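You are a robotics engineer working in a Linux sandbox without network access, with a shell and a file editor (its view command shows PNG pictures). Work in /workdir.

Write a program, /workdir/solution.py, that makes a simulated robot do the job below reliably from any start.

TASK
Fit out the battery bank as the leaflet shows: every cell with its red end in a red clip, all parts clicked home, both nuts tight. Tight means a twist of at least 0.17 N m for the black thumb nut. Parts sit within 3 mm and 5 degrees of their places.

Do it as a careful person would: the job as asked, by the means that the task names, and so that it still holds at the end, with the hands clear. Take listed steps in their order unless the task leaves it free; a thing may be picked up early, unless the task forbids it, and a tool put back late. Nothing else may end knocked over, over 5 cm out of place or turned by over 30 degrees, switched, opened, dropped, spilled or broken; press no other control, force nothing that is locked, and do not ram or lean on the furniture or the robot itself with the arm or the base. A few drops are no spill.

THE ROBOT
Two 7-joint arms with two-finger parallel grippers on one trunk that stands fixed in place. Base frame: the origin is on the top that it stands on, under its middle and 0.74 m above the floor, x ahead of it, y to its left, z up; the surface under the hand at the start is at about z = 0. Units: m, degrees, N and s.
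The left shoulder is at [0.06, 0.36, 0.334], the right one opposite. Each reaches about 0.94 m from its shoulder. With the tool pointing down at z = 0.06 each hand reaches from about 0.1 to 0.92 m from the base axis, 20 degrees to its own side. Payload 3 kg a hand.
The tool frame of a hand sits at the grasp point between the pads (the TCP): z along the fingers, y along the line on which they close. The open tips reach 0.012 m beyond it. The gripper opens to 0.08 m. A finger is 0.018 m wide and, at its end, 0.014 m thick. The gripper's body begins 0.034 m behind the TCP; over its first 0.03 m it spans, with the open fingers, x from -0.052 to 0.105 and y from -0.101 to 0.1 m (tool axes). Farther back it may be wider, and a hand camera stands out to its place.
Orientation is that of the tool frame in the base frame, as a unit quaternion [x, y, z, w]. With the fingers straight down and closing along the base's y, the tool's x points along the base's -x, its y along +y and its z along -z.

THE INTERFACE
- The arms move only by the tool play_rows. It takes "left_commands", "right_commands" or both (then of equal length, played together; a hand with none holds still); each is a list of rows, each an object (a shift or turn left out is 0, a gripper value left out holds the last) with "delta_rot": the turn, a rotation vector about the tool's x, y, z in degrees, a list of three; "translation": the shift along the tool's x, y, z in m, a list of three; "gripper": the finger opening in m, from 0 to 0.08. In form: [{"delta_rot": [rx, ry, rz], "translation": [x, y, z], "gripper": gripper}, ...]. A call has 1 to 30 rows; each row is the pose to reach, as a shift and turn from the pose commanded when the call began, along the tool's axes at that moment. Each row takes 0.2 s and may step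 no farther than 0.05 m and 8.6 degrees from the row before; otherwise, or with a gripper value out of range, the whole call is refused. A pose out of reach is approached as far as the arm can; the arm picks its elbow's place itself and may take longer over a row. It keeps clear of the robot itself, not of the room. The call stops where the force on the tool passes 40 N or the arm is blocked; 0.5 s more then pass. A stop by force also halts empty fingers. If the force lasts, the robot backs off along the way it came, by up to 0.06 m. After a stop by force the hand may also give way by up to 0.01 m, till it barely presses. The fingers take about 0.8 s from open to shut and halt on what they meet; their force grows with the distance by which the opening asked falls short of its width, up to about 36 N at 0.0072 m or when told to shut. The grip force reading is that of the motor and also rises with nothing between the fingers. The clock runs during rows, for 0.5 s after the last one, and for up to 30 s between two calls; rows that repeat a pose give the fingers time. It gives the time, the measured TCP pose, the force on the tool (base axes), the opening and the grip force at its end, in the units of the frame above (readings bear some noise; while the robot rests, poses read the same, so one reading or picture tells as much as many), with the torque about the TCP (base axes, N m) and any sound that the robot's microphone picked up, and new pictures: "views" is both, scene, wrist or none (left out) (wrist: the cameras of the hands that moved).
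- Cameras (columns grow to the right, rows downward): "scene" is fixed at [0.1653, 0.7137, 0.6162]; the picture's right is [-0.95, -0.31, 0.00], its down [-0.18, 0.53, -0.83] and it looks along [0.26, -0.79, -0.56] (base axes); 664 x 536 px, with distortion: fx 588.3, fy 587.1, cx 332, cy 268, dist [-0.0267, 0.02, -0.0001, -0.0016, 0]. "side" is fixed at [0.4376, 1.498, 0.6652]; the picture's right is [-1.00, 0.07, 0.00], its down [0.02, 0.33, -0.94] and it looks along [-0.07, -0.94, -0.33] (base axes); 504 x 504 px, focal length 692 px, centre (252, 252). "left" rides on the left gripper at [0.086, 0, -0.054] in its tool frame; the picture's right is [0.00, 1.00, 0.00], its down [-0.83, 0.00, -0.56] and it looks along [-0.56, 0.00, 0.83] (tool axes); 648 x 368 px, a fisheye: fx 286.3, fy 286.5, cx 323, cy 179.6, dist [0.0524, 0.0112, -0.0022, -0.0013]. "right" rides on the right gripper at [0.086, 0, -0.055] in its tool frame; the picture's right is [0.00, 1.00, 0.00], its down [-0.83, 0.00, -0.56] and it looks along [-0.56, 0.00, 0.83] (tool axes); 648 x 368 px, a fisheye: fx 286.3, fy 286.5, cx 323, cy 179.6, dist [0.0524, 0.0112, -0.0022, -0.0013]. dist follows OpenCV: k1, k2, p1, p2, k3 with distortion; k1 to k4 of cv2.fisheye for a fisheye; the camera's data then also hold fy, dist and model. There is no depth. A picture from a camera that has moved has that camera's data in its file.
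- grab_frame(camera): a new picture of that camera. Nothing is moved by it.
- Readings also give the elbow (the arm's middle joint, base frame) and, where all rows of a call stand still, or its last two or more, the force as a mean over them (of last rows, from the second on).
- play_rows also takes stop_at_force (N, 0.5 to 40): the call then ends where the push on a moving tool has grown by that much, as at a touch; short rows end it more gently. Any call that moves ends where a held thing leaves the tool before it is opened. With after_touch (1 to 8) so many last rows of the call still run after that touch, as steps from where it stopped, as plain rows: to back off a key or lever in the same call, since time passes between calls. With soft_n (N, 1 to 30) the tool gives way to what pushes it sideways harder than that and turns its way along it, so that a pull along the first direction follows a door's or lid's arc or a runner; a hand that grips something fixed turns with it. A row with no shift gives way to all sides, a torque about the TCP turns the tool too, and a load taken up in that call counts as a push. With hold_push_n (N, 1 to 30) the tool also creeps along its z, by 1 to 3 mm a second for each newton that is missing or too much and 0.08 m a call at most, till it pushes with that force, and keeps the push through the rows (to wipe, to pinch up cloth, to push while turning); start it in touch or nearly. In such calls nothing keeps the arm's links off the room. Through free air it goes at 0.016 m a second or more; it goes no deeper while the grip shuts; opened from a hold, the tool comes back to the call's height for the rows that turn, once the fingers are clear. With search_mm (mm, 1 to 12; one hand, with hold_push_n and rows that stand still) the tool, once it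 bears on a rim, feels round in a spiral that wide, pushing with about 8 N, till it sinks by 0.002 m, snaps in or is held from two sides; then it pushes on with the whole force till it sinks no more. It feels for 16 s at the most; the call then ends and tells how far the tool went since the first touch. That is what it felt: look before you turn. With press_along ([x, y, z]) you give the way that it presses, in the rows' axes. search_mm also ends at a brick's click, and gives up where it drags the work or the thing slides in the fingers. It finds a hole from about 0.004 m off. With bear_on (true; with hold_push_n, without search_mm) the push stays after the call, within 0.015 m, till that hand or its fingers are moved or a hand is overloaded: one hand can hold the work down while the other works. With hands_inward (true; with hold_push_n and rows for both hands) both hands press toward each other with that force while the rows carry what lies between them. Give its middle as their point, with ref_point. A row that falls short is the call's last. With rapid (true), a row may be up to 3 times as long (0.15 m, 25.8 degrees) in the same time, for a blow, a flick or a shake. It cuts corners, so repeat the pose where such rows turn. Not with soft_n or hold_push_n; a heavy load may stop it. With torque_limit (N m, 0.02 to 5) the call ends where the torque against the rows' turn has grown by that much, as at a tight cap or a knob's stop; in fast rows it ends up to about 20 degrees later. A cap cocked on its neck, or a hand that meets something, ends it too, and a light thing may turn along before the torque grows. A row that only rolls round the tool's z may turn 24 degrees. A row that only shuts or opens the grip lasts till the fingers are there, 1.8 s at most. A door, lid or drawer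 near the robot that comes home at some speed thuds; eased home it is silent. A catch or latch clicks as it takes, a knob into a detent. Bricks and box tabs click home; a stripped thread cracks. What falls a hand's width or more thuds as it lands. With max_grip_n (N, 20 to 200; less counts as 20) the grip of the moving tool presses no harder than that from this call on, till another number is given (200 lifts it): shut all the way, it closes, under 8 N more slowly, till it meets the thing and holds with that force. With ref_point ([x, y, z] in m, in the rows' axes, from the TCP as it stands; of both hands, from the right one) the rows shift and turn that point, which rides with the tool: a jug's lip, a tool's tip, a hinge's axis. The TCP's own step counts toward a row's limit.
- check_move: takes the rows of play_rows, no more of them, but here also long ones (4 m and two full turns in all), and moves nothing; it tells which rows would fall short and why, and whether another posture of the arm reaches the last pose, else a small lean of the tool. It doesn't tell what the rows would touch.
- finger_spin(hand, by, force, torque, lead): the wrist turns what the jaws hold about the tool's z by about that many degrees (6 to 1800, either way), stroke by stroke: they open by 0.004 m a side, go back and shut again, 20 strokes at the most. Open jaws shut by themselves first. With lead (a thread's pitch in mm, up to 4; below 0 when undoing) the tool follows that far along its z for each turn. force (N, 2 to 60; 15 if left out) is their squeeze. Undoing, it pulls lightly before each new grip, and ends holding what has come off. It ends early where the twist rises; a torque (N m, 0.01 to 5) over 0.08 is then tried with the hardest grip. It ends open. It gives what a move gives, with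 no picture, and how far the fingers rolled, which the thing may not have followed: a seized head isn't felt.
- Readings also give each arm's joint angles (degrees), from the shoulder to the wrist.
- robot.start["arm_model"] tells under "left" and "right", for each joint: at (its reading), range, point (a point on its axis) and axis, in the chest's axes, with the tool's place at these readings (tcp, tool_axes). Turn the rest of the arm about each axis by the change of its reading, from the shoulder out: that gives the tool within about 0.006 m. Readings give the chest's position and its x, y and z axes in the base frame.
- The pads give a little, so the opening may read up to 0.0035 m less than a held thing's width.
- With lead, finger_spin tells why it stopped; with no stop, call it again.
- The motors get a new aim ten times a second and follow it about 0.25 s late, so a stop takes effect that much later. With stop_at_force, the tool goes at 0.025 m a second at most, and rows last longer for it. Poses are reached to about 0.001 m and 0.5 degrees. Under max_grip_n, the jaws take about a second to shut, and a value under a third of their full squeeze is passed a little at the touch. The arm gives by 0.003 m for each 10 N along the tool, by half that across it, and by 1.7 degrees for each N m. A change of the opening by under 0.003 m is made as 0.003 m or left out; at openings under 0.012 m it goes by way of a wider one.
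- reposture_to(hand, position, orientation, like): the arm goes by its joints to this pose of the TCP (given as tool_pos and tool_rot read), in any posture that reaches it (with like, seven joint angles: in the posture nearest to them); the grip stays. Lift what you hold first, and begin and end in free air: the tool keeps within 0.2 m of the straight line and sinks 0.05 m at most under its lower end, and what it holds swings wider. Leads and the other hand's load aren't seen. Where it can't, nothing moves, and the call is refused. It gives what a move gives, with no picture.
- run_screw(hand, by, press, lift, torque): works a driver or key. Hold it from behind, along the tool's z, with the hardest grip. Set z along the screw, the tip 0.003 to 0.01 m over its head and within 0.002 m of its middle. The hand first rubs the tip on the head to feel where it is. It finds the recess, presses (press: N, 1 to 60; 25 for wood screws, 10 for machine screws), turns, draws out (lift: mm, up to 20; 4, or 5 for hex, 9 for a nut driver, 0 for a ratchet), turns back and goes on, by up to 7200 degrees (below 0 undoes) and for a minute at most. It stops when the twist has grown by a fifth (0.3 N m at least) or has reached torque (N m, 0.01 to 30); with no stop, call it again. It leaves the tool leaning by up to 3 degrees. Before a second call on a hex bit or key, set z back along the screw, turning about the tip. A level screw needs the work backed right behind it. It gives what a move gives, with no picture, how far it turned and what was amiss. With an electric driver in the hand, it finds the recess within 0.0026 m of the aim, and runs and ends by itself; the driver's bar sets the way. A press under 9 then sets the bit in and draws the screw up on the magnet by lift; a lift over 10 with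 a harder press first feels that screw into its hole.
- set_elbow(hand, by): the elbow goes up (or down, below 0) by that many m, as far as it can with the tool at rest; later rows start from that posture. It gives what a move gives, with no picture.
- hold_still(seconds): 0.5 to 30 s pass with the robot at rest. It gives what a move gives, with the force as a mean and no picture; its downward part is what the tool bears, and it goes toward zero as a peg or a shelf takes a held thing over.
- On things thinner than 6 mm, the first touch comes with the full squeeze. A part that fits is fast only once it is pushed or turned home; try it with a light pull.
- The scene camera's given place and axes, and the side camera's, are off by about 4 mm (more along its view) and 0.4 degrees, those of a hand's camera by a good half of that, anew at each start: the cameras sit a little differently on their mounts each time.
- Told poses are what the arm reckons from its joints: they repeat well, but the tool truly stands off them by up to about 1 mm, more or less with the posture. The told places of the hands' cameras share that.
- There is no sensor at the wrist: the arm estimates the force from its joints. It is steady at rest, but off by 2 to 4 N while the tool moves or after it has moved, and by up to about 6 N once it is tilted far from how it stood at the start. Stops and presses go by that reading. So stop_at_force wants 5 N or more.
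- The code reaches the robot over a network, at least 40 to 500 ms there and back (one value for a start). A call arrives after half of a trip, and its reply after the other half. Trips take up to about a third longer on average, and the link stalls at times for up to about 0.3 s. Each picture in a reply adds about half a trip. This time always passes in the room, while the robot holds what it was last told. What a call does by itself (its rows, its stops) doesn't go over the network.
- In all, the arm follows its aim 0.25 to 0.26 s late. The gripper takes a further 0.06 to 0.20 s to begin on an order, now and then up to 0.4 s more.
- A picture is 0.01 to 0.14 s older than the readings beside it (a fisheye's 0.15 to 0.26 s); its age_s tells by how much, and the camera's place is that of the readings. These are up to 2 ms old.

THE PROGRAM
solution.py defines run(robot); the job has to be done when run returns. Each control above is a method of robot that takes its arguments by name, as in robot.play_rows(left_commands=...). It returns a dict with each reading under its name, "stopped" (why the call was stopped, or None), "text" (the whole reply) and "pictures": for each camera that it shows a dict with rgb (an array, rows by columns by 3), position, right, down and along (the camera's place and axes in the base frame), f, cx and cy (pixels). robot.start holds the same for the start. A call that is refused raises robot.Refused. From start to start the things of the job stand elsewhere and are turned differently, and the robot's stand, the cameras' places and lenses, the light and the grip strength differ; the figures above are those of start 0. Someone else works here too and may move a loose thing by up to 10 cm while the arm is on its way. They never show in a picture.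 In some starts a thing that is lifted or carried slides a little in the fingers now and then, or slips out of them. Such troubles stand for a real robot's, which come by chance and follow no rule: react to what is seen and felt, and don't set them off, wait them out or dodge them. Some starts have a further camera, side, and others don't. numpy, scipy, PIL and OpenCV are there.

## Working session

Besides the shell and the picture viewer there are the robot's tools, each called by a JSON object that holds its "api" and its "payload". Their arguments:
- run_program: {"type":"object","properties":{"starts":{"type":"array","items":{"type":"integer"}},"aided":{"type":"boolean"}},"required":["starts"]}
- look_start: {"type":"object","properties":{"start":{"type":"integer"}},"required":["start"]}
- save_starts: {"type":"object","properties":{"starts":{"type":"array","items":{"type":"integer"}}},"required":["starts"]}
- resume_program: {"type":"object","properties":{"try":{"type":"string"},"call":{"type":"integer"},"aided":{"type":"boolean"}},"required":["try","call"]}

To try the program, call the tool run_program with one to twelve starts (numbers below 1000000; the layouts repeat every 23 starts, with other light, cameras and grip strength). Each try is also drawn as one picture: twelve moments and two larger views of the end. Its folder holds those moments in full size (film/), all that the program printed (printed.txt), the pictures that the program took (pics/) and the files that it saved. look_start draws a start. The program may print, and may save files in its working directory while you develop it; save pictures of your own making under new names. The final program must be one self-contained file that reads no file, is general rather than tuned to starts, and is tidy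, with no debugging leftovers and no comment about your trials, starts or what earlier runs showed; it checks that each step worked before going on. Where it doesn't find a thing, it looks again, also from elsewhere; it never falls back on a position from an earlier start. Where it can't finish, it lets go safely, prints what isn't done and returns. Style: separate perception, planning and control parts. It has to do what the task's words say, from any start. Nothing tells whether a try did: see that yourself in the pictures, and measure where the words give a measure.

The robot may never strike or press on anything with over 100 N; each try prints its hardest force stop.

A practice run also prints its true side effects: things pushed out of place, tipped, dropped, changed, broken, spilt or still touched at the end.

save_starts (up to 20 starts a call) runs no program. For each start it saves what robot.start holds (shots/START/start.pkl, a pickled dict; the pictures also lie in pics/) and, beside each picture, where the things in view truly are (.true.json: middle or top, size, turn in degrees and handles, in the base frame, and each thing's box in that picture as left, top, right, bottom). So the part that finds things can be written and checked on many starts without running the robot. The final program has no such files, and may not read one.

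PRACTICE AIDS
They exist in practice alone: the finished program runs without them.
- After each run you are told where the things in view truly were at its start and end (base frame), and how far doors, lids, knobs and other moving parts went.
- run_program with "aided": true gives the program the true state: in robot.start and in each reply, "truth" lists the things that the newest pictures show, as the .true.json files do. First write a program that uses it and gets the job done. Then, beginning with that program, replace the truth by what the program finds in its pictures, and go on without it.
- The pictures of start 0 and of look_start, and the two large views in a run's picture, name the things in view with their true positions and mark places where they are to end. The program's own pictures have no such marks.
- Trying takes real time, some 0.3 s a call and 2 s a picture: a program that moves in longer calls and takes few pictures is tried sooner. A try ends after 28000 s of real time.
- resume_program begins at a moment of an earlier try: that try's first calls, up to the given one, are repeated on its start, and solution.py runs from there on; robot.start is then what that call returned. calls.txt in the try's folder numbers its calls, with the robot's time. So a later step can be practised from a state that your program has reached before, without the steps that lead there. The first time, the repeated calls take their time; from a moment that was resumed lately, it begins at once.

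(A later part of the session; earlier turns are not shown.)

```bash
cd /workdir; cat src/38_bench.py src/42_clearance.py src/44_routes.py src/46_grasps.py
```

```text
# ======================================================================================
# Perception: what is where on the bench
# ======================================================================================

class Thing:
    """One part, loose or in its place. Its lead is how much likelier its pose is than any quite different one."""

    def __init__(self, kind, pose, credence=1.0, lead=0.0, inspected=False):
        self.kind, self.pose, self.credence, self.lead, self.inspected = kind, pose, credence, lead, inspected

    @property
    def spot(self):
        return apply(self.pose, self.kind.middle)

    def boxes(self, tags=None):
        return self.kind.shape.boxes(self.pose, tags)


def credence(kind, views, pose):
    """How surely the pictures show such a part there: about 1 where they do, 0 or less where they don't."""
    return likelihood(kind, views, pose) / (np.mean([colour_fit(view, kind, pose)[1] for view in views]) + 100)


def shows(view, thing):
    """False if this picture would have to show the thing about where it is thought to be, and doesn't."""
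    pose = refine([view], thing.kind.shape, thing.pose, (6, 4, 3), near_pose(thing.pose, [0.003] * 3 + [0.1] * 3))[0]
    fit, area = colour_fit(view, thing.kind, pose)
    return area < 200 or fit > 0 or credence(thing.kind, [view], pose) > 0.1


class Bench:
    """The board, the leaflet and the parts, with a map of the colours that the pictures showed round the board."""

    GRID = 0.003
    HEIGHT = 0.012
    KEPT_VIEWS = 16

    def __init__(self, board, robot_feet):
        self.board, self.leaflet, self.feet = board, None, list(robot_feet)
        self.loose, self.seated, self.views, self.changes = [], [], [], []
        self.random = np.random.default_rng(2)
        xs, ys = (np.arange(low, high, self.GRID / MM) * MM for low, high in WORK_AREA)
        self.grid = apply(board, np.stack(np.broadcast_arrays(xs[:, None], ys[None, :], self.HEIGHT), -1))
        self.map = {kind.colour: np.zeros(self.grid.shape[:2], np.float32) for kind, _ in STEPS}
        self.known = {colour: np.zeros_like(plan) for colour, plan in self.map.items()}
        self.interest = np.ones(self.grid.shape[:2])

    def scenery(self):
        """The boxes of all that is known and not loose, and their tones."""
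        groups = [(BOARD.boxes(self.board, ["plate", "socket", "post"]), GREY), (FITTINGS.boxes(self.board), WOODEN),
                  (BOARD.boxes(self.board, ["clip"]), MOTLEY),
                  (surroundings(self.board, self.leaflet)[:-1 if self.leaflet is None else None], MOTLEY),
                  (self.feet, GREY), ([b for thing in self.seated for b in thing.boxes(["body"])], MOTLEY)]
        return [b for boxes, _ in groups for b in boxes], [tone for boxes, tone in groups for _ in boxes]

    def obstacles(self, without=None):
        """The boxes that hands have to keep clear of."""
        return (BOARD.boxes(self.board) + FITTINGS.boxes(self.board) + surroundings(self.board, self.leaflet)
                + [b for thing in self.loose + self.seated if thing is not without for b in thing.boxes()])

    def furnish(self, view):
        """Tells a view which known things are before it."""
        boxes, tones = self.scenery()
        view.boxes, view.tones = np.array(boxes + view.hands), np.array(tones + [GREY] * len(view.hands))
        view.cache.pop(("backdrop",), None)

    def spot_leaflet(self, views):
        self.leaflet = None
        for view in views:
            self.furnish(view)
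        self.leaflet = find_leaflet(views, self.board, self.random)

    def take_in(self, view):
        """Lays a picture over the map; the nearer and steeper its look, the more it counts."""
        self.furnish(view)
        sight = view.eye - self.grid
        distance = np.linalg.norm(sight, axis=-1).astype(np.float32)
        pixels = view.project(self.grid).astype(np.float32)
        worth = np.minimum((0.25 / distance) ** 2 * (sight[..., 2] / distance) ** 2, 1) * view.inside(pixels)
        depth, tone = (cv2.remap(image, pixels, None, cv2.INTER_NEAREST) for image in view.backdrop())
        for colour, plan in self.map.items():
            weight = worth * (depth > distance - 0.012) * (tone < (MOTLEY if colour in HUES else GREY))
            shown = np.maximum(cv2.remap(evidence(view, colour), pixels, None, cv2.INTER_LINEAR), 0 if colour in HUES else -0.5)
            plan += (shown - plan) * weight / (weight + self.known[colour] + 1e-6)
            self.known[colour] = np.minimum(self.known[colour] + weight, 1.2)
        view.number = self.views[-1].number + 1 if self.views else 0
        self.views = self.views[1 - self.KEPT_VIEWS:] + [view]
        for older in self.views[:-4]:
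            older.cache = {key: kept for key, kept in older.cache.items() if key[0] == "backdrop"}

    def around(self, spot, radius):
        return np.linalg.norm(self.grid[..., :2] - spot[:2], axis=-1) < radius

    def forget(self, spot, radius):
        """Things may have changed round a spot: the pictures so far no longer tell of it."""
        self.changes.append((self.views[-1].number, spot, radius))
        for colour in self.map:
            self.known[colour][self.around(spot, radius)] = 0
        self.interest[self.around(spot, radius)] = 1

    def views_of(self, spot, count=3):
        """The best pictures of a spot since things last changed there."""
        since = max((number for number, centre, radius in self.changes if np.linalg.norm((centre - spot)[:2]) < radius), default=-1)
        ring = spot + np.array([(0, 0, 0), (1, 1, 0), (1, -1, 0), (-1, 1, 0), (-1, -1, 0)]) * 0.012 + EZ * 0.008
        rated = [(view.sees(ring).mean() ** 2 * unit(view.eye - spot)[2] / np.linalg.norm(view.eye - spot), view)
                 for view in self.views if view.number > since]
        rated.sort(key=lambda pair: -pair[0])
        return [view for worth, view in rated[:count] if worth > 0.25 * rated[0][0]]

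    def identify(self, colour, spot, views, thorough):
        """The likeliest part of this colour at a spot, or None."""
        placed_kinds = [thing.kind for thing in self.seated]
        kinds = {kind for kind, _ in STEPS
                 if kind.colour == colour and placed_kinds.count(kind) < sum(k is kind for k, _ in STEPS)}
        fits = [(*fit, kind) for kind in sorted(kinds, key=lambda kind: kind.name) if views
                for fit in fit_part(kind, views, spot, self.random, thorough)]
        if not fits:
            return None
        best, pose, kind = max(fits, key=lambda fit: fit[0])
        rivals = [value for value, other, k in fits if k is not kind or turned_apart(kind, pose, other) > 20]
        thing = Thing(kind, pose, credence(kind, views, pose), best - max(rivals + [0]), thorough)
        if thorough:
            thing.pose = polished(kind, views, pose)
        return thing if thing.credence > 0.2 else None

    def review(self, thing, views):
        """Puts right what is known of a thing's neighbours, from close pictures of it."""
        own = np.array([thing.boxes()])
        for other in [other for other in self.loose if other is not thing]:
            seen = [view for view in views if view.sees(other.spot[None] + EZ * 0.008)[0]]
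            if seen and least_gaps(own, np.array(other.boxes()), 0.05)[0] < 0.035:
                if other.inspected and shows(seen[-1], other):
                    continue
                self.loose.remove(other)
                other = self.identify(other.kind.colour, other.spot, seen, True)
                if other and not self.clashes(other):
                    self.loose.append(other)
        self.take_stock(region=self.around(thing.spot, thing.kind.radius + 0.06))

    def clashes(self, thing):
        """The known loose things that a new one would lie inside."""
        own = np.array([thing.boxes(["body"])])
        return [other for other in self.loose if least_gaps(own, np.array(other.boxes(["body"])), 0.0)[0] < -0.004]

    def take_stock(self, colours=None, region=True):
        """Adds the parts that the map shows and no known thing accounts for."""
        for colour in colours or self.map:
            plan = np.maximum(self.map[colour], 0) * np.minimum(self.known[colour] / 0.05, 1) * region
            for thing in self.loose:
                if colour in (thing.kind.colour, *(s.colour for s in thing.kind.sketch)):
                    plan[self.footprint(thing)] = 0
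            for _ in range(10):
                blurred = cv2.GaussianBlur(plan.astype(np.float32), (0, 0), 0.005 / self.GRID)
                if blurred.max() < 0.22:
                    break
                spot = self.grid[np.unravel_index(blurred.argmax(), blurred.shape)]
                thing = self.identify(colour, spot, self.views_of(spot), False)
                plan[self.around(spot, 0.016)] = 0
                if thing and not self.clashes(thing):
                    self.loose.append(thing)
                    plan[self.footprint(thing)] = 0

    def footprint(self, thing):
        near = self.around(thing.spot, 0.06)
        near[near] = point_gaps(self.grid[near], np.array(thing.boxes(["body"]))).min(1) < 0.009
        return near

    def least_known(self, colour):
        """The middle of the patch that most wants another look, and how much it does (0 to 1)."""
        boxes, tones = self.scenery()
        coarse = self.grid[::3, ::3]
        open_ground = point_gaps(coarse, np.array(boxes)[np.array(tones) > WOODEN]).min(-1) > 0.004
        want = np.maximum(1 - self.known[colour] / 0.5, 0)[::3, ::3] * self.interest[::3, ::3] * open_ground
        want = cv2.GaussianBlur(want, (0, 0), 0.05 / (3 * self.GRID), borderType=cv2.BORDER_CONSTANT) * open_ground
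        spot = coarse[np.unravel_index(want.argmax(), want.shape)]
        self.interest[self.around(spot, 0.09)] *= 0.4
        return spot, want.max()


FINGER_REACH = 0.012
FULL_OPENING = 0.08
# The hand in its tool frame (mm): x, y and z spans, and the room that each piece wants round it.
# The fingers' pieces are given for one finger, with y from its pad.
HAND_PIECES = (((-19, 19), (-101, 101), (-60, -34), 4), ((-24, 24), (-101, 101), (-96, -55), 4),
               ((-54, -20), (-20, 20), (-88, -37), 4), ((72, 110), (-18, 18), (-82, -42), 4),
               ((20, 80), (-10, 10), (-100, -60), 4))
FINGER_PIECES = (((-9, 9), (0, 14), (-7, 12), 0), ((-9, 9), (2, 20), (-15, -7), 0.5),
                 ((-10.5, 10.5), (2, 26), (-34, -15), 0.5))
# The gaps that the robot keeps between its links, and between a link and a hand's boxes.
LINK_GUARD, HAND_GUARD = 0.022, 0.028
# The camera pole between the arms (base frame, mm).
POLE = [box_mm(np.eye(4), (-48, 48), (-48, 48), (0, 90)), box_mm(np.eye(4), (-112, 72), (-38, 38), (80, 115)),
        box_mm(shift(z=0.1) @ turn(EY, -12), (-28, 28), (-28, 28), (0, 560))]


def hand_boxes(opening, grown=True):
    """The hand's boxes in its tool frame for one or many openings, as a rule grown by the room that they want."""
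    spans = np.array([piece[:3] for piece in HAND_PIECES + FINGER_PIECES * 2], float) * MM
    room = np.array([piece[3] for piece in HAND_PIECES + FINGER_PIECES * 2]) * MM * grown
    side = np.repeat([0, 1, -1], [len(HAND_PIECES), len(FINGER_PIECES), len(FINGER_PIECES)])
    boxes = np.zeros(np.shape(opening) + (len(spans), 5, 3))
    boxes[..., :3, :] = np.eye(3)
    boxes[..., 3, :] = spans.mean(2)
    boxes[..., 3, 1] = side * (boxes[..., 3, 1] + np.asarray(opening)[..., None] / 2)
    boxes[..., 4, :] = np.diff(spans)[..., 0] / 2 + room[:, None]
    return boxes


def placed(boxes, frames):
    """Boxes (m, 5, 3) or (n, m, 5, 3) carried by frames (n, 4, 4)."""
    boxes = np.broadcast_to(boxes, (len(frames),) + np.shape(boxes)[-3:])
    out = boxes @ frames[:, None, :3, :3].swapaxes(-1, -2)
    out[..., 3, :] += frames[:, None, :3, 3]
    out[..., 4, :] = boxes[..., 4, :]
    return out


def point_gaps(points, boxes):
    """The distance from each point (..., 3) to each box (m, 5, 3); below 0 inside it."""
    axes = boxes[:, :3].reshape(-1, 3)
    local = (points @ axes.T).reshape(points.shape[:-1] + (len(boxes), 3))
    over = np.abs(local - np.einsum("mij,mj->mi", boxes[:, :3], boxes[:, 3])) - boxes[:, 4]
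    return np.sqrt((np.maximum(over, 0) ** 2).sum(-1)) + np.minimum(over.max(-1), 0)


def box_gaps(a, b):
    """For pairs of boxes: the widest gap along any separating axis; below 0 where they overlap."""
    R = a[:, :3] @ b[:, :3].swapaxes(1, 2)
    size = np.abs(R)
    t = np.einsum("nij,nj->ni", a[:, :3], b[:, 3] - a[:, 3])
    ha, hb = a[:, 4], b[:, 4]
    faces_a = np.abs(t) - ha - np.einsum("nij,nj->ni", size, hb)
    faces_b = np.abs(np.einsum("nij,ni->nj", R, t)) - hb - np.einsum("nij,ni->nj", size, ha)
    p, q = [1, 2, 0], [2, 0, 1]
    edges = (np.abs(t[:, q, None] * R[:, p] - t[:, p, None] * R[:, q])
             - ha[:, p, None] * size[:, q] - ha[:, q, None] * size[:, p]
             - hb[:, None, p] * size[:, :, q] - hb[:, None, q] * size[:, :, p])
    length = np.sqrt(np.maximum(1 - R ** 2, 0))
    edges = np.where(length > 0.05, edges / np.maximum(length, 0.05), -1)
    return np.maximum(np.maximum(faces_a.max(1), faces_b.max(1)), edges.max((1, 2)))


def least_gaps(movers, fixed, enough=0.03):
    """For each set of boxes (n, k, 5, 3): its least gap to any fixed box, up to the gap that is enough."""
    gaps = np.full(len(movers), enough)
    if len(fixed) and len(movers):
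        reach = np.linalg.norm(movers[..., 4, :], axis=-1)
        row, piece, other = np.nonzero(point_gaps(movers[..., 3, :], fixed) - reach[..., None] < enough)
        np.minimum.at(gaps, row, box_gaps(movers[row, piece], fixed[other]))
    return gaps


def floor_gaps(movers):
    """For each set of boxes: the height of its lowest corner."""
    return (movers[..., 3, 2] - (np.abs(movers[..., :3, 2]) * movers[..., 4, :]).sum(-1)).min(-1)


def ball_gaps(movers, centres, radii):
    """For each set of boxes (n, k, 5, 3): its least gap to balls (m, 3) or to its own balls (n, m, 3)."""
    local = (centres[..., None, :, :] - movers[..., 3:4, :]) @ movers[..., :3, :].swapaxes(-1, -2)
    over = np.maximum(np.abs(local) - movers[..., 4:5, :], 0)
    return (np.sqrt((over ** 2).sum(-1)) - radii).min((1, 2))


def foot_boxes(model):
    under = frame(model.shoulder * [1, 1, 0])
    return [box_mm(under, (-155, 20), (-96, 96), (0, 22)), box_mm(under, (0, 60), (-62, 62), (0, 22))]


class Space:
    """What one arm has to keep clear of: boxes, and the balls of the other arm."""

    LINK_ROOM = 0.008
    MOVING = ArmModel.LINK >= 2
    TRUNK, FOREARM = ArmModel.LINK <= 2, ArmModel.LINK >= 5
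    BEHIND_WRIST = (ArmModel.LINK <= 4) | ((ArmModel.LINK == 5) & (ArmModel.BALLS[:, 3] < -60))

    def __init__(self, model, boxes, balls=np.zeros((0, 4))):
        self.model, self.balls = model, balls
        self.boxes = np.array(list(boxes) + POLE + foot_boxes(model))
        self.bench = self.boxes[:len(boxes)]
        tops = self.boxes[:, 3, 2] + (np.abs(self.boxes[:, :3, 2]) * self.boxes[:, 4]).sum(1)
        self.tall = self.boxes[tops > 0.045]

    def beside(self, model, joints, load):
        """This space with another arm standing in it; load is that arm's boxes in its tool frame."""
        tools, balls = model.forward(joints)
        space = Space(self.model, list(placed(load, tools)[0]) + foot_boxes(model), np.c_[balls[0], model.RADIUS])
        space.bench = self.bench
        space.boxes, space.tall = np.r_[self.boxes, space.boxes], np.r_[self.tall, space.tall]
        return space

    @staticmethod
    def guarded(gaps, guard):
        """The robot refuses to bring its bodies closer than a guard; beyond that, a little room is worth much."""
        return 4 * (gaps - guard)

    def hand_room(self, tools, load, enough=0.03, robot=True):
        """The clearance of a hand's boxes (in its tool frame) at each of the tool frames."""
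        movers = placed(load, tools)
        room = np.minimum(least_gaps(movers, self.boxes if robot else self.bench, enough), floor_gaps(movers))
        if robot and len(self.balls):
            room = np.minimum(room, self.guarded(ball_gaps(movers, self.balls[:, :3], self.balls[:, 3]), HAND_GUARD))
        return room

    def link_room(self, joints, load):
        """The clearance of the arm's links, and of the hand from the arm itself, for each posture."""
        tools, balls = self.model.forward(joints)
        radius = self.model.RADIUS
        centres, size = balls[:, self.MOVING], radius[self.MOVING]
        room = (np.minimum(point_gaps(centres, self.tall).min(2), centres[..., 2] - 0.045) - size).min(1) - self.LINK_ROOM
        apart = np.linalg.norm(balls[:, self.TRUNK, None] - balls[:, None, self.FOREARM], axis=-1)
        gaps = (apart - radius[self.TRUNK, None] - radius[self.FOREARM]).min((1, 2))
        if len(self.balls):
            apart = np.linalg.norm(centres[:, :, None] - self.balls[:, :3], axis=-1)
            gaps = np.minimum(gaps, (apart - size[:, None] - self.balls[:, 3]).min((1, 2)))
        own = ball_gaps(placed(load, tools), balls[:, self.BEHIND_WRIST], radius[self.BEHIND_WRIST])
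        return np.min([room, self.guarded(gaps, LINK_GUARD), self.guarded(own, HAND_GUARD)], 0)

    def room(self, joints, load):
        return np.minimum(self.link_room(joints, load), self.hand_room(self.model.forward(joints)[0], load))


def surroundings(board, leaflet):
    """The boxes of the walls, of the things nearby and of the leaflet, or of all the room that it may stand in."""
    half = LEAFLET_WIDTH / 2 + 5
    stand, width = (board @ shift(0.225, -0.05), half + 110) if leaflet is None else (leaflet, half)
    return [box_mm(board, *zone) for zone in KEEP_OUT] + [
        box_mm(stand @ turn(EY, LEAFLET_LEAN), (-3, 160), (-width, width), (0, LEAFLET_HEIGHT + 4))]


READY = np.array([0.0, -45, 0, 135, 0, 90, 0])
# How far the hand may move for one degree of each joint (m), and the seconds that a degree costs.
LEVERS = np.radians([0.7, 0.7, 0.5, 0.5, 0.25, 0.25, 0.13])
PACE = np.array([1.0, 1.0, 1.0, 1.0, 0.7, 0.7, 0.6]) / 25


def effort(a, b):
    """A measure of how long the arm takes from one posture to another."""
    steps = np.abs(np.subtract(b, a)) * PACE
    return steps.max(-1) + 0.15 * steps.sum(-1)


class Router:
    """Finds a way through free air as postures to be passed on straight lines in joint space."""

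    ROOM = 0.018

    def __init__(self, space, load, start, goal, random):
        self.space, self.load, self.ends = space, load, np.array([start, goal])
        self.end_room = space.room(self.ends, load) - 0.002
        self.random = random

    def free(self, joints):
        """Whether all these postures have room; near its ends a way may have as little as they have."""
        away = np.abs(joints[:, None] - self.ends) @ LEVERS
        wanted = np.minimum((self.end_room + 0.08 * away).min(1), self.ROOM)
        return (self.space.room(joints, self.load) >= wanted).all()

    def clear(self, a, b):
        line = np.linspace(a, b, int(np.abs(b - a) @ LEVERS / 0.025) + 3)[1:]
        return self.free(line[len(line) // 2 % 7::7]) and self.free(line)

    def route(self, straight=True):
        start, goal = self.ends
        way = [start, goal] if straight and self.clear(start, goal) else self.over_one() or self.grown()
        return way and self.hops(way)

    def over_one(self):
        """A way over one posture, drawn from the middle of the straight way toward the ready posture."""
        start, goal = self.ends
        middles = start + (goal - start) * self.random.random((60, 1))
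        pull = self.random.random((60, 1)) * np.array([0.3, 1, 1, 1, 0.7, 0.7, 0])
        middles += (READY - middles) * pull + self.random.normal(size=(60, 7)) * 12
        middles = middles[self.space.model.spare(middles) > 6]
        middles = middles[self.space.room(middles, self.load) > 1.5 * self.ROOM]
        for middle in sorted(middles, key=lambda q: effort(start, q) + effort(q, goal))[:25]:
            if self.clear(start, middle) and self.clear(middle, goal):
                return [start, middle, goal]
        return None

    def grown(self):
        """A way found by two random trees that grow toward each other."""
        trees = [[[self.ends[0]]], [[self.ends[1]]]]
        low, high = self.space.model.limits.T

        def grow(tree, target, limit):
            branch = min(tree, key=lambda way: effort(way[-1], target))
            tip = branch[-1] + (target - branch[-1]) * min(1, limit / (effort(branch[-1], target) + 1e-9))
            if not self.clear(branch[-1], tip):
                return None
            tree.append(branch + [tip])
            return tree[-1]

        for attempt in range(300):
            side = attempt % 2
            centre = READY if attempt % 3 == 0 else trees[side][self.random.integers(len(trees[side]))][-1]
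            target = np.clip(centre + self.random.normal(size=7) * 35, low + 6, high - 6)
            mine = grow(trees[side], target, self.random.uniform(0.4, 2.5))
            other = mine and grow(trees[1 - side], mine[-1], np.inf)
            if other:
                return self.shortened((mine + other[-2::-1])[::1 - 2 * side])
        return None

    def shortened(self, way):
        kept, at = [way[0]], 0
        while at < len(way) - 1:
            at = next(k for k in range(len(way) - 1, at, -1) if k == at + 1 or self.clear(way[at], way[k]))
            kept.append(way[at])
        return kept

    def hops(self, way):
        """The way's postures after the first, with more put in where the tool would swing wide or dip."""
        hops = []
        for a, b in zip(way, way[1:]):
            points = self.space.model.forward(np.linspace(a, b, 13))[0][:, :3, 3]
            swing = np.linalg.norm(points - np.linspace(points[0], points[-1], 13), axis=1).max()
            if swing > 0.15 or points[:, 2].min() < points[[0, -1], 2].min() - 0.03:
                hops += self.hops([a, (a + b) / 2, b])
            else:
                hops.append(b)
        return hops
# ======================================================================================
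# Planning: grasps
# ======================================================================================

class Grasps:
    """Ways to pinch a part: tool frames in the part's frame, with the width and the weakness of each."""

    BITES = (4, 5.5, 7.5, 10, 13, 17)

    def __init__(self, frames, widths, costs):
        self.frames, self.widths, self.costs = np.reshape(frames, (-1, 4, 4)), np.array(widths), np.array(costs)

    def __getitem__(self, chosen):
        return Grasps(self.frames[chosen], self.widths[chosen], self.costs[chosen])

    @staticmethod
    @functools.cache
    def of(kind):
        rows = []
        for axis, middle, size in kind.pinches:
            half, closing = np.array(size) / 2, np.eye(3)[axis]
            for angle, side in itertools.product(range(0, 360, 15), (1, -1)):
                ahead = turn(closing, angle)[:3, :3] @ np.roll(closing, 1)
                across = np.cross(closing, ahead)
                for aside in (0, -6, 6, -13, 13, -22, 22):
                    if abs(aside) > max(np.abs(across) @ half - 7, 0):
                        continue
                    ends = (np.array([-half, half]) - aside * across) / np.where(np.abs(ahead) < 1e-9, 1e-9, ahead)
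                    enter, leave = ends.min(0).max(), ends.max(0).min()
                    for bite in Grasps.BITES:
                        if enter < leave and bite <= leave - enter + 7:
                            point = middle + aside * across + (enter + bite - FINGER_REACH / MM) * ahead
                            cost = abs(aside) / 12 + 0.12 * abs(bite - min(13, leave - enter + 3))
                            rows.append((aimed(point * MM, ahead, side * closing), size[axis] * MM, cost))
        grasps = Grasps(*zip(*rows))
        hands = placed(hand_boxes(grasps.widths + 0.001), grasps.frames)
        grasps = grasps[least_gaps(hands, np.array(kind.shape.boxes(np.eye(4))), 0.001) > 0]
        twins = kind.twins[:max(len(kind.twins) // 2, 1)]
        return Grasps(twins[:, None] @ grasps.frames, np.tile(grasps.widths, len(twins)), np.tile(grasps.costs, len(twins)))


def swept(boxes, length):
    """The room that a hand's boxes take while it backs away along its z."""
    boxes = boxes.copy()
    boxes[..., 3, 2] -= length / 2
    boxes[..., 4, 2] += length / 2
    return boxes


def loaded(kind, grasp, width):
    """The boxes of a hand and of the part that it holds, in the tool frame."""
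    return np.r_[hand_boxes(width), kind.shape.boxes(inv(grasp))]


def lean_of(tools):
    """The degrees by which tools lean from pointing straight down."""
    return np.degrees(np.arccos(np.clip(-tools[..., 2, 2], -1, 1)))


def bearing_of(T):
    """A key that is the same for frames that are turned alike."""
    return tuple(np.round(T[:3, 1:3].ravel() * 12 + 0.1).astype(int))
```

```bash
cd /workdir; cat src/48_plans.py src/48_tips.py src/49_viewpoints.py
```

```text
# ======================================================================================
# Planning: from where a part is to its place
# ======================================================================================

HANDS = ("left", "right")
OTHER = {"left": "right", "right": "left"}


class Hold:
    """One hand's grasp on a part at one spot, and the straight way that the hand comes and goes by."""

    def __init__(self, hand, grasp, width, cost=0.0, tool=None, opening=None, ways=(), seats=False):
        self.hand, self.grasp, self.width, self.cost = hand, grasp, width, cost
        self.tool, self.opening, self.ways, self.seats = tool, opening, ways, seats
        self.way = self.path = self.stroke = None

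    @property
    def hover(self):
        return moved(self.tool, self.way)

    def family(self):
        """Holds of one family are so alike that the arm reaches all of them or none."""
        return self.tool is not None and (self.hand, self.seats, bearing_of(self.tool))


class Planner:
    """Chooses grasps and postures that bring one part to its place, by way of the other hand if need be."""

    HOVER = 0.05
    SEAT_HOVER = 0.04
    PASS_OPENING = 0.011

    def __init__(self, models, boxes, joints, kind, place, barred=()):
        self.models, self.joints, self.kind, self.place = models, joints, kind, place
        self.alone = {hand: Space(models[hand], boxes) for hand in HANDS}
        self.spaces = {hand: self.alone[hand].beside(models[OTHER[hand]], READY, hand_boxes(FULL_OPENING))
                       for hand in HANDS}
        self.grasps = Grasps.of(kind)
        self.unreached, self.barred = set(barred), barred

    def widest(self, tools, widths, spares, room):
        """For each tool frame: the first of the openings beyond the part's width that has room, else 0."""
        openings = np.zeros(len(tools))
        for spare in spares:
            todo = np.flatnonzero((openings == 0) & (widths + spares[-1] <= FULL_OPENING))
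            wide = np.minimum(widths[todo] + spare, FULL_OPENING)
            fits = self.spaces["right"].hand_room(tools[todo], hand_boxes(wide), 0.003, False) > room
            openings[todo[fits]] = wide[fits]
        return openings

    def picks(self, pose):
        """The holds on a part that lies at this pose, best first."""
        tools = pose @ self.grasps.frames
        keep = (lean_of(tools) < 66) & (np.abs(tools[:, 2, 1]) < 0.6)
        keep[keep] = floor_gaps(placed(hand_boxes(self.grasps.widths[keep]), tools[keep])) > 0.0008
        grasps, tools = self.grasps[keep], tools[keep]
        openings = self.widest(tools, grasps.widths, (0.016, 0.010, 0.0065, 0.004), 0.0006)
        costs = (grasps.costs + (lean_of(tools) / 35) ** 2 + 4 * np.abs(tools[:, 2, 1])
                 + 60 * (0.016 - openings + grasps.widths))
        return [Hold(hand, grasps.frames[k], grasps.widths[k], costs[k], tools[k], openings[k],
                     (EZ * self.HOVER, unit(EZ * 0.5 - tools[k, :3, 2]) * self.HOVER))
                for k in np.argsort(costs) if openings[k] for hand in HANDS]

    def seatings(self, grasps, twins):
        """The ways to put the part in its place with these grasps: grasp number, tool, opening and cost."""
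        tools = (self.place @ twins)[:, None] @ grasps.frames
        slant = np.abs(tools[..., 2, 1])
        off_middle = np.linalg.norm((tools[..., :3, 3] + 0.006 * tools[..., :3, 2] - self.place[:3, 3])[..., :2], axis=-1)
        allowed = ((lean_of(tools) < (4 if self.kind is NUT else 38)) & (off_middle < 0.016)
                   & (slant < (0.2 if len(twins) > 1 or self.kind is not CELL else 0.01)) & (slant < slant.min(0) + 0.02))
        index = np.nonzero(allowed)[1]
        grasps, tools = grasps[index], tools[allowed]
        openings = self.widest(tools, grasps.widths, (0.010, 0.006, 0.0025), 0.0002)
        costs = (grasps.costs + (lean_of(tools) / 18) ** 2 + 100 * off_middle[allowed]
                 + 30 * (0.010 - openings + grasps.widths))
        return [(index[k], tools[k], openings[k], costs[k]) for k in np.argsort(costs) if openings[k]]

    def seat(self, hand, grasp, width, tool, opening, cost):
        return Hold(hand, grasp, width, cost, tool, opening, (EZ * self.SEAT_HOVER,), seats=True)

    def seat_holds(self):
        return [self.seat(hand, self.grasps.frames[k], self.grasps.widths[k], *rest)
                for k, *rest in self.seatings(self.grasps, self.kind.twins[:1]) for hand in HANDS]

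    def posture_costs(self, hand, postures, room):
        """What speaks against each posture: a long way, joints near their ends, a straight elbow, little room."""
        return (0.25 * effort(self.joints[hand], postures) + 0.15 * effort(READY, postures)
                + 0.12 * np.maximum(16 - self.models[hand].spare(postures), 0)
                + 0.04 * np.maximum(70 - postures[:, 3], 0) + 40 * np.maximum(0.03 - room, 0))

    def straight_path(self, space, hold, load):
        """The cost and the postures of coming to a hold by one of its ways, or None."""
        model = space.model
        postures = model.postures(hold.tool, 1.5, 5)
        postures = postures[postures[:, 3] > 40]
        if not len(postures):
            return None
        postures = postures[np.argsort(self.posture_costs(hold.hand, postures, 1))]
        postures = postures[np.unique(np.geomspace(1, len(postures), 40).round().astype(int)) - 1]
        room = space.link_room(postures, load)
        costs = self.posture_costs(hold.hand, postures, room)
        order = [k for k in np.argsort(costs) if room[k] > 0.002]
        for way in hold.ways if order else ():
            tools = np.array([moved(hold.tool, way * share) for share in np.linspace(0, 1, 5)])
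            if space.hand_room(tools, load).min() < 0:
                continue
            for k in order[:7:3]:
                paths = [model.follow(postures[k], row) for row in (tools, hold.stroke) if row is not None]
                if all(p is not None and p[:, 3].min() > 36 and space.link_room(p, load).min() > 0 for p in paths):
                    return costs[k], way, paths[0][::-1]
        return None

    def reaches(self, hold):
        """Whether the arm can come to a hold on the bench; the hold then has its path."""
        if hold.tool is None or hold.path is not None:
            return True
        if hold.family in self.unreached:
            return False
        space, load = self.spaces[hold.hand], hand_boxes(hold.opening)
        found = self.straight_path(space, hold, load)
        if found and self.kind is NUT and hold.seats:
            rolls = np.tile(found[2][-1], (17, 1))
            rolls[:, 6] = np.linspace(*space.model.limits[6], 17)
            found = found if space.room(rolls, load).min() > 0 else None
        if not found:
            self.unreached.add(hold.family)
            return False
        hold.cost += 0.4 * found[0]
        hold.way, hold.path = found[1:]
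        return True

    def passable(self, giver, frames, widths):
        """For each of the grasps: the clearance of the two hands while it takes the part from the giver."""
        back = inv(giver.grasp)
        coming = placed(swept(hand_boxes(np.minimum(widths + self.PASS_OPENING, FULL_OPENING)), self.HOVER), back @ frames)
        room = least_gaps(coming, hand_boxes(giver.width), 0.006)
        fit = room > 0
        leaving = swept(hand_boxes(min(giver.width + self.PASS_OPENING, FULL_OPENING)), self.HOVER)
        room[fit] = np.minimum(room[fit], least_gaps(placed(hand_boxes(widths[fit]), back @ frames[fit]), leaving, 0.006))
        return room

    def meeting(self, giver, taker):
        """Where two hands pass the part: the giver's and the taker's hold there, with their paths."""
        first, second = (giver, taker) if giver.hand == "left" else (taker, giver)
        a, b = first.grasp[:3, 2], second.grasp[:3, 2]
        if a @ b > 0.9:
            return None
        own = aimed(self.kind.middle, a + b + 1e-3 * first.grasp[:3, 0], b - a)
        found = []
        for height, ahead, side, roll, yaw, lean in MEETING_SPOTS:
            pose = (shift(ahead, side, height) @ turn(EZ, yaw) @ turn(EX, lean) @ turn(EY, 180 + roll) @ inv(own))
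            holds = [Hold(h.hand, h.grasp, h.width, tool=pose @ h.grasp, opening=min(h.width + self.PASS_OPENING, FULL_OPENING),
                          ways=(-(pose @ h.grasp)[:3, 2] * self.HOVER,)) for h in (giver, taker)]
            if any(h.family in self.barred or self.alone[h.hand].hand_room(h.tool[None], loaded(self.kind, h.grasp, h.opening))[0] < 0.025
                   for h in holds):
                continue
            paths = [self.straight_path(self.spaces[giver.hand], holds[0], hand_boxes(holds[0].opening))]
            if paths[0]:
                space = self.alone[taker.hand].beside(self.models[giver.hand], paths[0][2][-1], np.zeros((0, 5, 3)))
                paths.append(self.straight_path(space, holds[1], hand_boxes(holds[1].opening)))
            if all(paths):
                for hold, (_, hold.way, hold.path) in zip(holds, paths):
                    hold.cost = paths[0][0] + paths[1][0]
                found.append(holds)
                if len(found) == 3:
                    break
        return min(found, key=lambda holds: holds[0].cost, default=None)

    def direct(self, starts):
        """The best two holds by which the hand that has the part puts it in its place."""
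        grasps = Grasps([s.grasp for s in starts], [s.width for s in starts], [s.cost for s in starts])
        found = {}
        for k, *rest in self.seatings(grasps, self.kind.twins):
            start = starts[k]
            seat = self.seat(start.hand, start.grasp, start.width, *rest)
            if found and (len(found) > 7 or rest[-1] > min(cost for cost, _ in found.values()) - 0.3):
                break
            if (start.family, seat.family) not in found and self.reaches(start) and self.reaches(seat):
                found[start.family, seat.family] = seat.cost + start.cost - grasps.costs[k], [start, seat]
        return min(found.values(), key=lambda c: c[0], default=(0, None))[1]

    def passed_on(self, giver):
        """The best seat hold that can take the part from this hold, with the cost of doing so."""
        seats = [s for s in self.seat_holds if s.hand != giver.hand and s.family not in self.unreached]
        frames = (self.kind.twins[:, None] @ np.reshape([s.grasp for s in seats], (-1, 4, 4))).reshape(-1, 4, 4)
        seats = seats * len(self.kind.twins)
        room = self.passable(giver, frames, np.array([s.width for s in seats]))
        costs = np.array([s.cost for s in seats]) + 250 * (0.006 - room)
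        for k in np.argsort(costs):
            if room[k] > 0.001 and self.reaches(seats[k]):
                seat = copy.copy(seats[k])
                seat.grasp = frames[k]
                return costs[k], seat
        return None

    def chains(self, starts, middles):
        """Chains with one pass from hand to hand, or with two over one of the middle grasps; best first."""
        found, tried = [], 0
        for start in starts:
            if tried > 40 or (found and start.cost > min(found, key=lambda c: c[0])[0] - 1.5):
                break
            inserter = start.hand if middles else OTHER[start.hand]
            if not any(s.hand == inserter and self.reaches(s) for s in self.seat_holds) or not self.reaches(start):
                continue
            tried += 1
            routes = [(start.cost, [start])]
            if middles:
                room = self.passable(start, middles.frames, middles.widths)
                costs = middles.costs + 250 * (0.006 - room)
                best = {bearing_of(middles.frames[k]): k for k in np.argsort(-costs) if room[k] > 0.001}
                routes = [(start.cost + costs[k], [start, Hold(OTHER[start.hand], middles.frames[k], middles.widths[k])])
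                          for k in sorted(best.values(), key=costs.__getitem__)[:14]]
            for cost, holds in routes:
                last = self.passed_on(holds[-1])
                if last:
                    found.append((cost + last[0], holds + [last[1]]))
            if middles and len(found) > 3:
                break
        return [holds for _, holds in sorted(found, key=lambda c: c[0])]

    def plan(self, starts):
        """The holds from one of these on to the part's place, and the first meeting of the hands, if any."""
        holds = self.direct(starts) if starts else None
        if holds:
            return holds, None
        for middles in (None, self.grasps[self.grasps.costs < 1.3]):
            for holds in self.chains(starts, middles)[:8]:
                meeting = self.meeting(holds[0], holds[1])
                if meeting:
                    return holds, meeting
        return None, None


# Spots for passing a part, nearest first: height, x and y (m), then roll, yaw and lean (degrees).
MEETING_SPOTS = sorted(itertools.product((0.19, 0.24, 0.3), (0.38, 0.45), (0.0, -0.1, 0.1), (0, -35, 35, 70, -70), (0, -25, 25), (0, -20, 20)),
                       key=lambda s: 12 * s[0] + 4 * abs(s[1] - 0.38) + 6 * abs(s[2]) + (abs(s[3]) + 2 * abs(s[4]) + 2 * abs(s[5])) / 80)[:150]


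# ======================================================================================
# Planning: work with the shut fingertips, and setting a part down
# ======================================================================================

@functools.cache
def fingertip_frames():
    """Tool frames that have the lowest edge of the shut fingertips at the origin; the most upright first."""
    frames = []
    for lean, yaw in itertools.product((0, 15, 30, 45), range(0, 360, 15)):
        for axis in (EY, -EY, EX, -EX) if lean else (EY,):
            T = turn(EZ, yaw) @ turn(EY, 180) @ turn(axis, lean)
            frames.append(T @ frame(np.r_[np.sign(T[2, :2].round(6)) * (9, 14) * MM, -FINGER_REACH]))
    return np.array(frames)


def top_of(thing):
    """The point of a part's upper side that lies over its middle."""
    over = thing.spot + EZ * 0.1
    return over - EZ * ray_depths(over, -EZ[None], np.array(thing.boxes(["body"])), np.zeros((0, 4))).min()


def touch_on(planner, thing, stroke=np.zeros(3)):
    """A hold that sets the shut fingertips on top of a part, from which they can make this stroke and lift off."""
    load, tools = hand_boxes(0.0), frame(top_of(thing)) @ fingertip_frames()
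    shifts = np.r_[np.linspace(0 * stroke, stroke, int(np.linalg.norm(stroke) / 0.012) + 2), [stroke + EZ * planner.HOVER]]
    along = np.array([frame(offset) for offset in shifts]) @ tools[:, None]
    room = planner.alone["right"].hand_room(along.reshape(-1, 4, 4), load, 0.004, False).reshape(len(tools), -1).min(1)
    found = []
    for k in np.argsort(lean_of(tools) / 15 - 400 * room, kind="stable"):
        for hand in HANDS if room[k] > 0.0008 else ():
            hold = Hold(hand, None, 0.0, lean_of(tools[k]) / 15 - 400 * room[k], tools[k], 0.0, (EZ * planner.HOVER,))
            hold.stroke = along[k]
            way = hold.family not in planner.barred and planner.straight_path(planner.spaces[hand], hold, load)
            if way:
                hold.cost, hold.way, hold.path = hold.cost + 0.4 * way[0], *way[1:]
                found.append(hold)
        if len(found) > 7:
            break
    return min(found, key=lambda hold: hold.cost, default=None)


def crampedness(planner, boxes, frames):
    """For a part's boxes carried by each frame: its gap to other things, and how badly a hand gets at it there."""
    movers = placed(boxes, frames)
    space = planner.spaces["right"]
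    spots = movers[:, 0, 3]
    gaps = least_gaps(movers, np.r_[planner.alone["left"].boxes, planner.alone["right"].boxes[len(space.bench):]])
    tall = point_gaps(spots * [1, 1, 0] + EZ * 0.05, space.tall).min(1)
    reach = np.min([np.linalg.norm((spots - model.shoulder)[:, :2], axis=1) for model in planner.models.values()], 0)
    return gaps, (3 * np.maximum(1 - gaps / 0.026, 0) + 2 * np.maximum(1 - tall / 0.11, 0)
                  + 12 * np.maximum(1 - reach / 0.31, 0) + 12 * np.maximum(reach / 0.7 - 1, 0))


def drag_of(planner, thing):
    """A hold that draws a part over the bench, out to where it can be grasped; None if there is no such."""
    lengths = np.r_[0, 3, 7, 12:220:8] * MM
    bearings = np.radians(np.arange(0, 360, 7.5))
    shifts = np.c_[np.cos(bearings), np.sin(bearings), 0 * bearings][:, None] * lengths[:, None]
    gaps, cramped = crampedness(planner, np.array(thing.boxes()), np.array([frame(s) for s in shifts.reshape(-1, 3)]))
    gaps, cramped = gaps.reshape(shifts.shape[:2]), cramped.reshape(shifts.shape[:2])
    free = np.logical_and.accumulate(gaps > min(gaps[0, 0], 0.002) - 0.001, 1) & (lengths > 0.01)
    if thing.kind is CELL:
        free &= np.abs(unit(shifts) @ thing.pose[:3, 1]) > 0.93
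    costs = np.where(free, cramped + lengths / 0.15, np.inf)
    tried, fallback = [], None
    for index in np.argsort(costs, axis=None):
        stroke = shifts.reshape(-1, 3)[index]
        if len(tried) == 10 or costs.flat[index] == np.inf:
            break
        if all(np.linalg.norm(stroke - other) > 0.03 for other in tried):
            tried.append(stroke)
            hold = touch_on(planner, thing, stroke)
            trial = copy.copy(planner)
            trial.unreached = set()
            if hold and trial.plan(trial.picks(moved(thing.pose, stroke)))[0]:
                return hold
            fallback = fallback or hold
    return fallback


def rest_for(planner, held, random):
    """A hold at which the hand, pointing down, sets what it has on an open part of the bench."""
    down = turn(EY, 180)
    height = -planner.kind.shape.lowest(down @ inv(held.grasp))
    spots = planner.place[:3, 3] * [1, 1, 0] + random.uniform(-0.35, 0.35, (600, 3)) * [1, 1, 0] + EZ * max(height, 0.0135)
    tools = np.array([frame(spot) @ turn(EZ, yaw) @ down for spot, yaw in zip(spots, random.integers(0, 24, len(spots)) * 15)])
    gaps, cramped = crampedness(planner, np.array(planner.kind.shape.boxes(inv(held.grasp))), tools)
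    for k in np.argsort(cramped)[:60]:
        hold = Hold(held.hand, held.grasp, held.width, 0, tools[k], min(held.width + 0.012, FULL_OPENING), (EZ * planner.HOVER,))
        way = gaps[k] > 0.003 and planner.straight_path(planner.spaces[held.hand], hold, hand_boxes(hold.opening))
        if way:
            hold.way, hold.path = way[1:]
            return hold
    return None


# ======================================================================================
# Planning: where to look from
# ======================================================================================

def in_sight(target, eyes, boxes, balls, width=0.012):
    """Whether a target is in free sight of each eye, past boxes and balls."""
    shares = np.geomspace(0.12, 0.9, 12)[:, None]
    points = target + (eyes[:, None] - target) * shares
    free = (point_gaps(points, boxes).min(2) > width * shares[:, 0]).all(1)
    if len(balls):
        free &= (np.linalg.norm(points[:, :, None] - balls[:, :3], axis=-1) - balls[:, 3]).min((1, 2)) > width
    return free


def viewpoint(space, mount, load, joints, target, distance, rise, earlier, random):
    """A posture from which a hand camera sees the target, unlike the earlier cameras; with its cost.

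    distance (m) and rise (degrees) tell how far off and how high above the target the camera should be.
    """
    count = 500
    bearing = random.uniform(0, 2 * np.pi, count)
    rises = np.radians(np.clip(rise + random.normal(size=count) * 11, 28, 89))
    toward = np.c_[np.cos(bearing) * np.cos(rises), np.sin(bearing) * np.cos(rises), np.sin(rises)]
    stretch = np.exp(np.abs(random.normal(size=count)) * 0.4)
    eyes = target + toward * (distance * stretch)[:, None]
    askew = random.uniform(-1, 1, (count, 2)) * [11, 24]
    across = unit(np.cross(random.normal(size=(count, 3)), toward))
    cameras = np.tile(np.eye(4), (count, 1, 1))
    cameras[:, :3, :3] = (np.stack([across, np.cross(across, toward), -toward], 2)
                          @ Rotation.from_euler("xy", askew - [3, 0], degrees=True).as_matrix())
    cameras[:, :3, 3] = eyes
    tools = cameras @ inv(mount)
    costs = 5 * np.log(stretch) + ((np.degrees(rises) - rise) / 16) ** 2 + (lean_of(tools) / 60) ** 2
    for camera in earlier:
        apart = np.degrees(np.arccos(np.clip(toward @ unit(camera[:3, 3] - target), -1, 1)))
        rolled = np.degrees(np.arccos(np.clip(cameras[:, :3, 0] @ camera[:3, 0], -1, 1)))
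        costs += 5 * np.maximum(1 - apart / (1.5 * (90 - rise) + 5), 0) + np.maximum(1 - rolled / 90, 0)
    usable = (space.hand_room(tools, load) > 0.022) & in_sight(target, eyes, space.boxes, space.balls)
    found = []
    for k in [k for k in np.argsort(costs) if usable[k]]:
        postures = space.model.postures(tools[k], 4, 8)
        postures = postures[postures[:, 3] > 42]
        trouble = 0.45 * effort(joints, postures) + 0.15 * effort(READY, postures)
        found += [(costs[k] + trouble[i], postures[i], k) for i in np.argsort(trouble)[:7:3]]
        if len(found) > 150:
            break
    for cost, posture, k in sorted(found, key=lambda f: f[0]):
        own = np.c_[space.model.forward(posture)[1][0], space.model.RADIUS][ArmModel.LINK < 6]
        if space.link_room(posture, load)[0] > 0.02 and in_sight(target, eyes[k:k + 1], space.boxes, own)[0]:
            return cost, posture
    return np.inf, None
```

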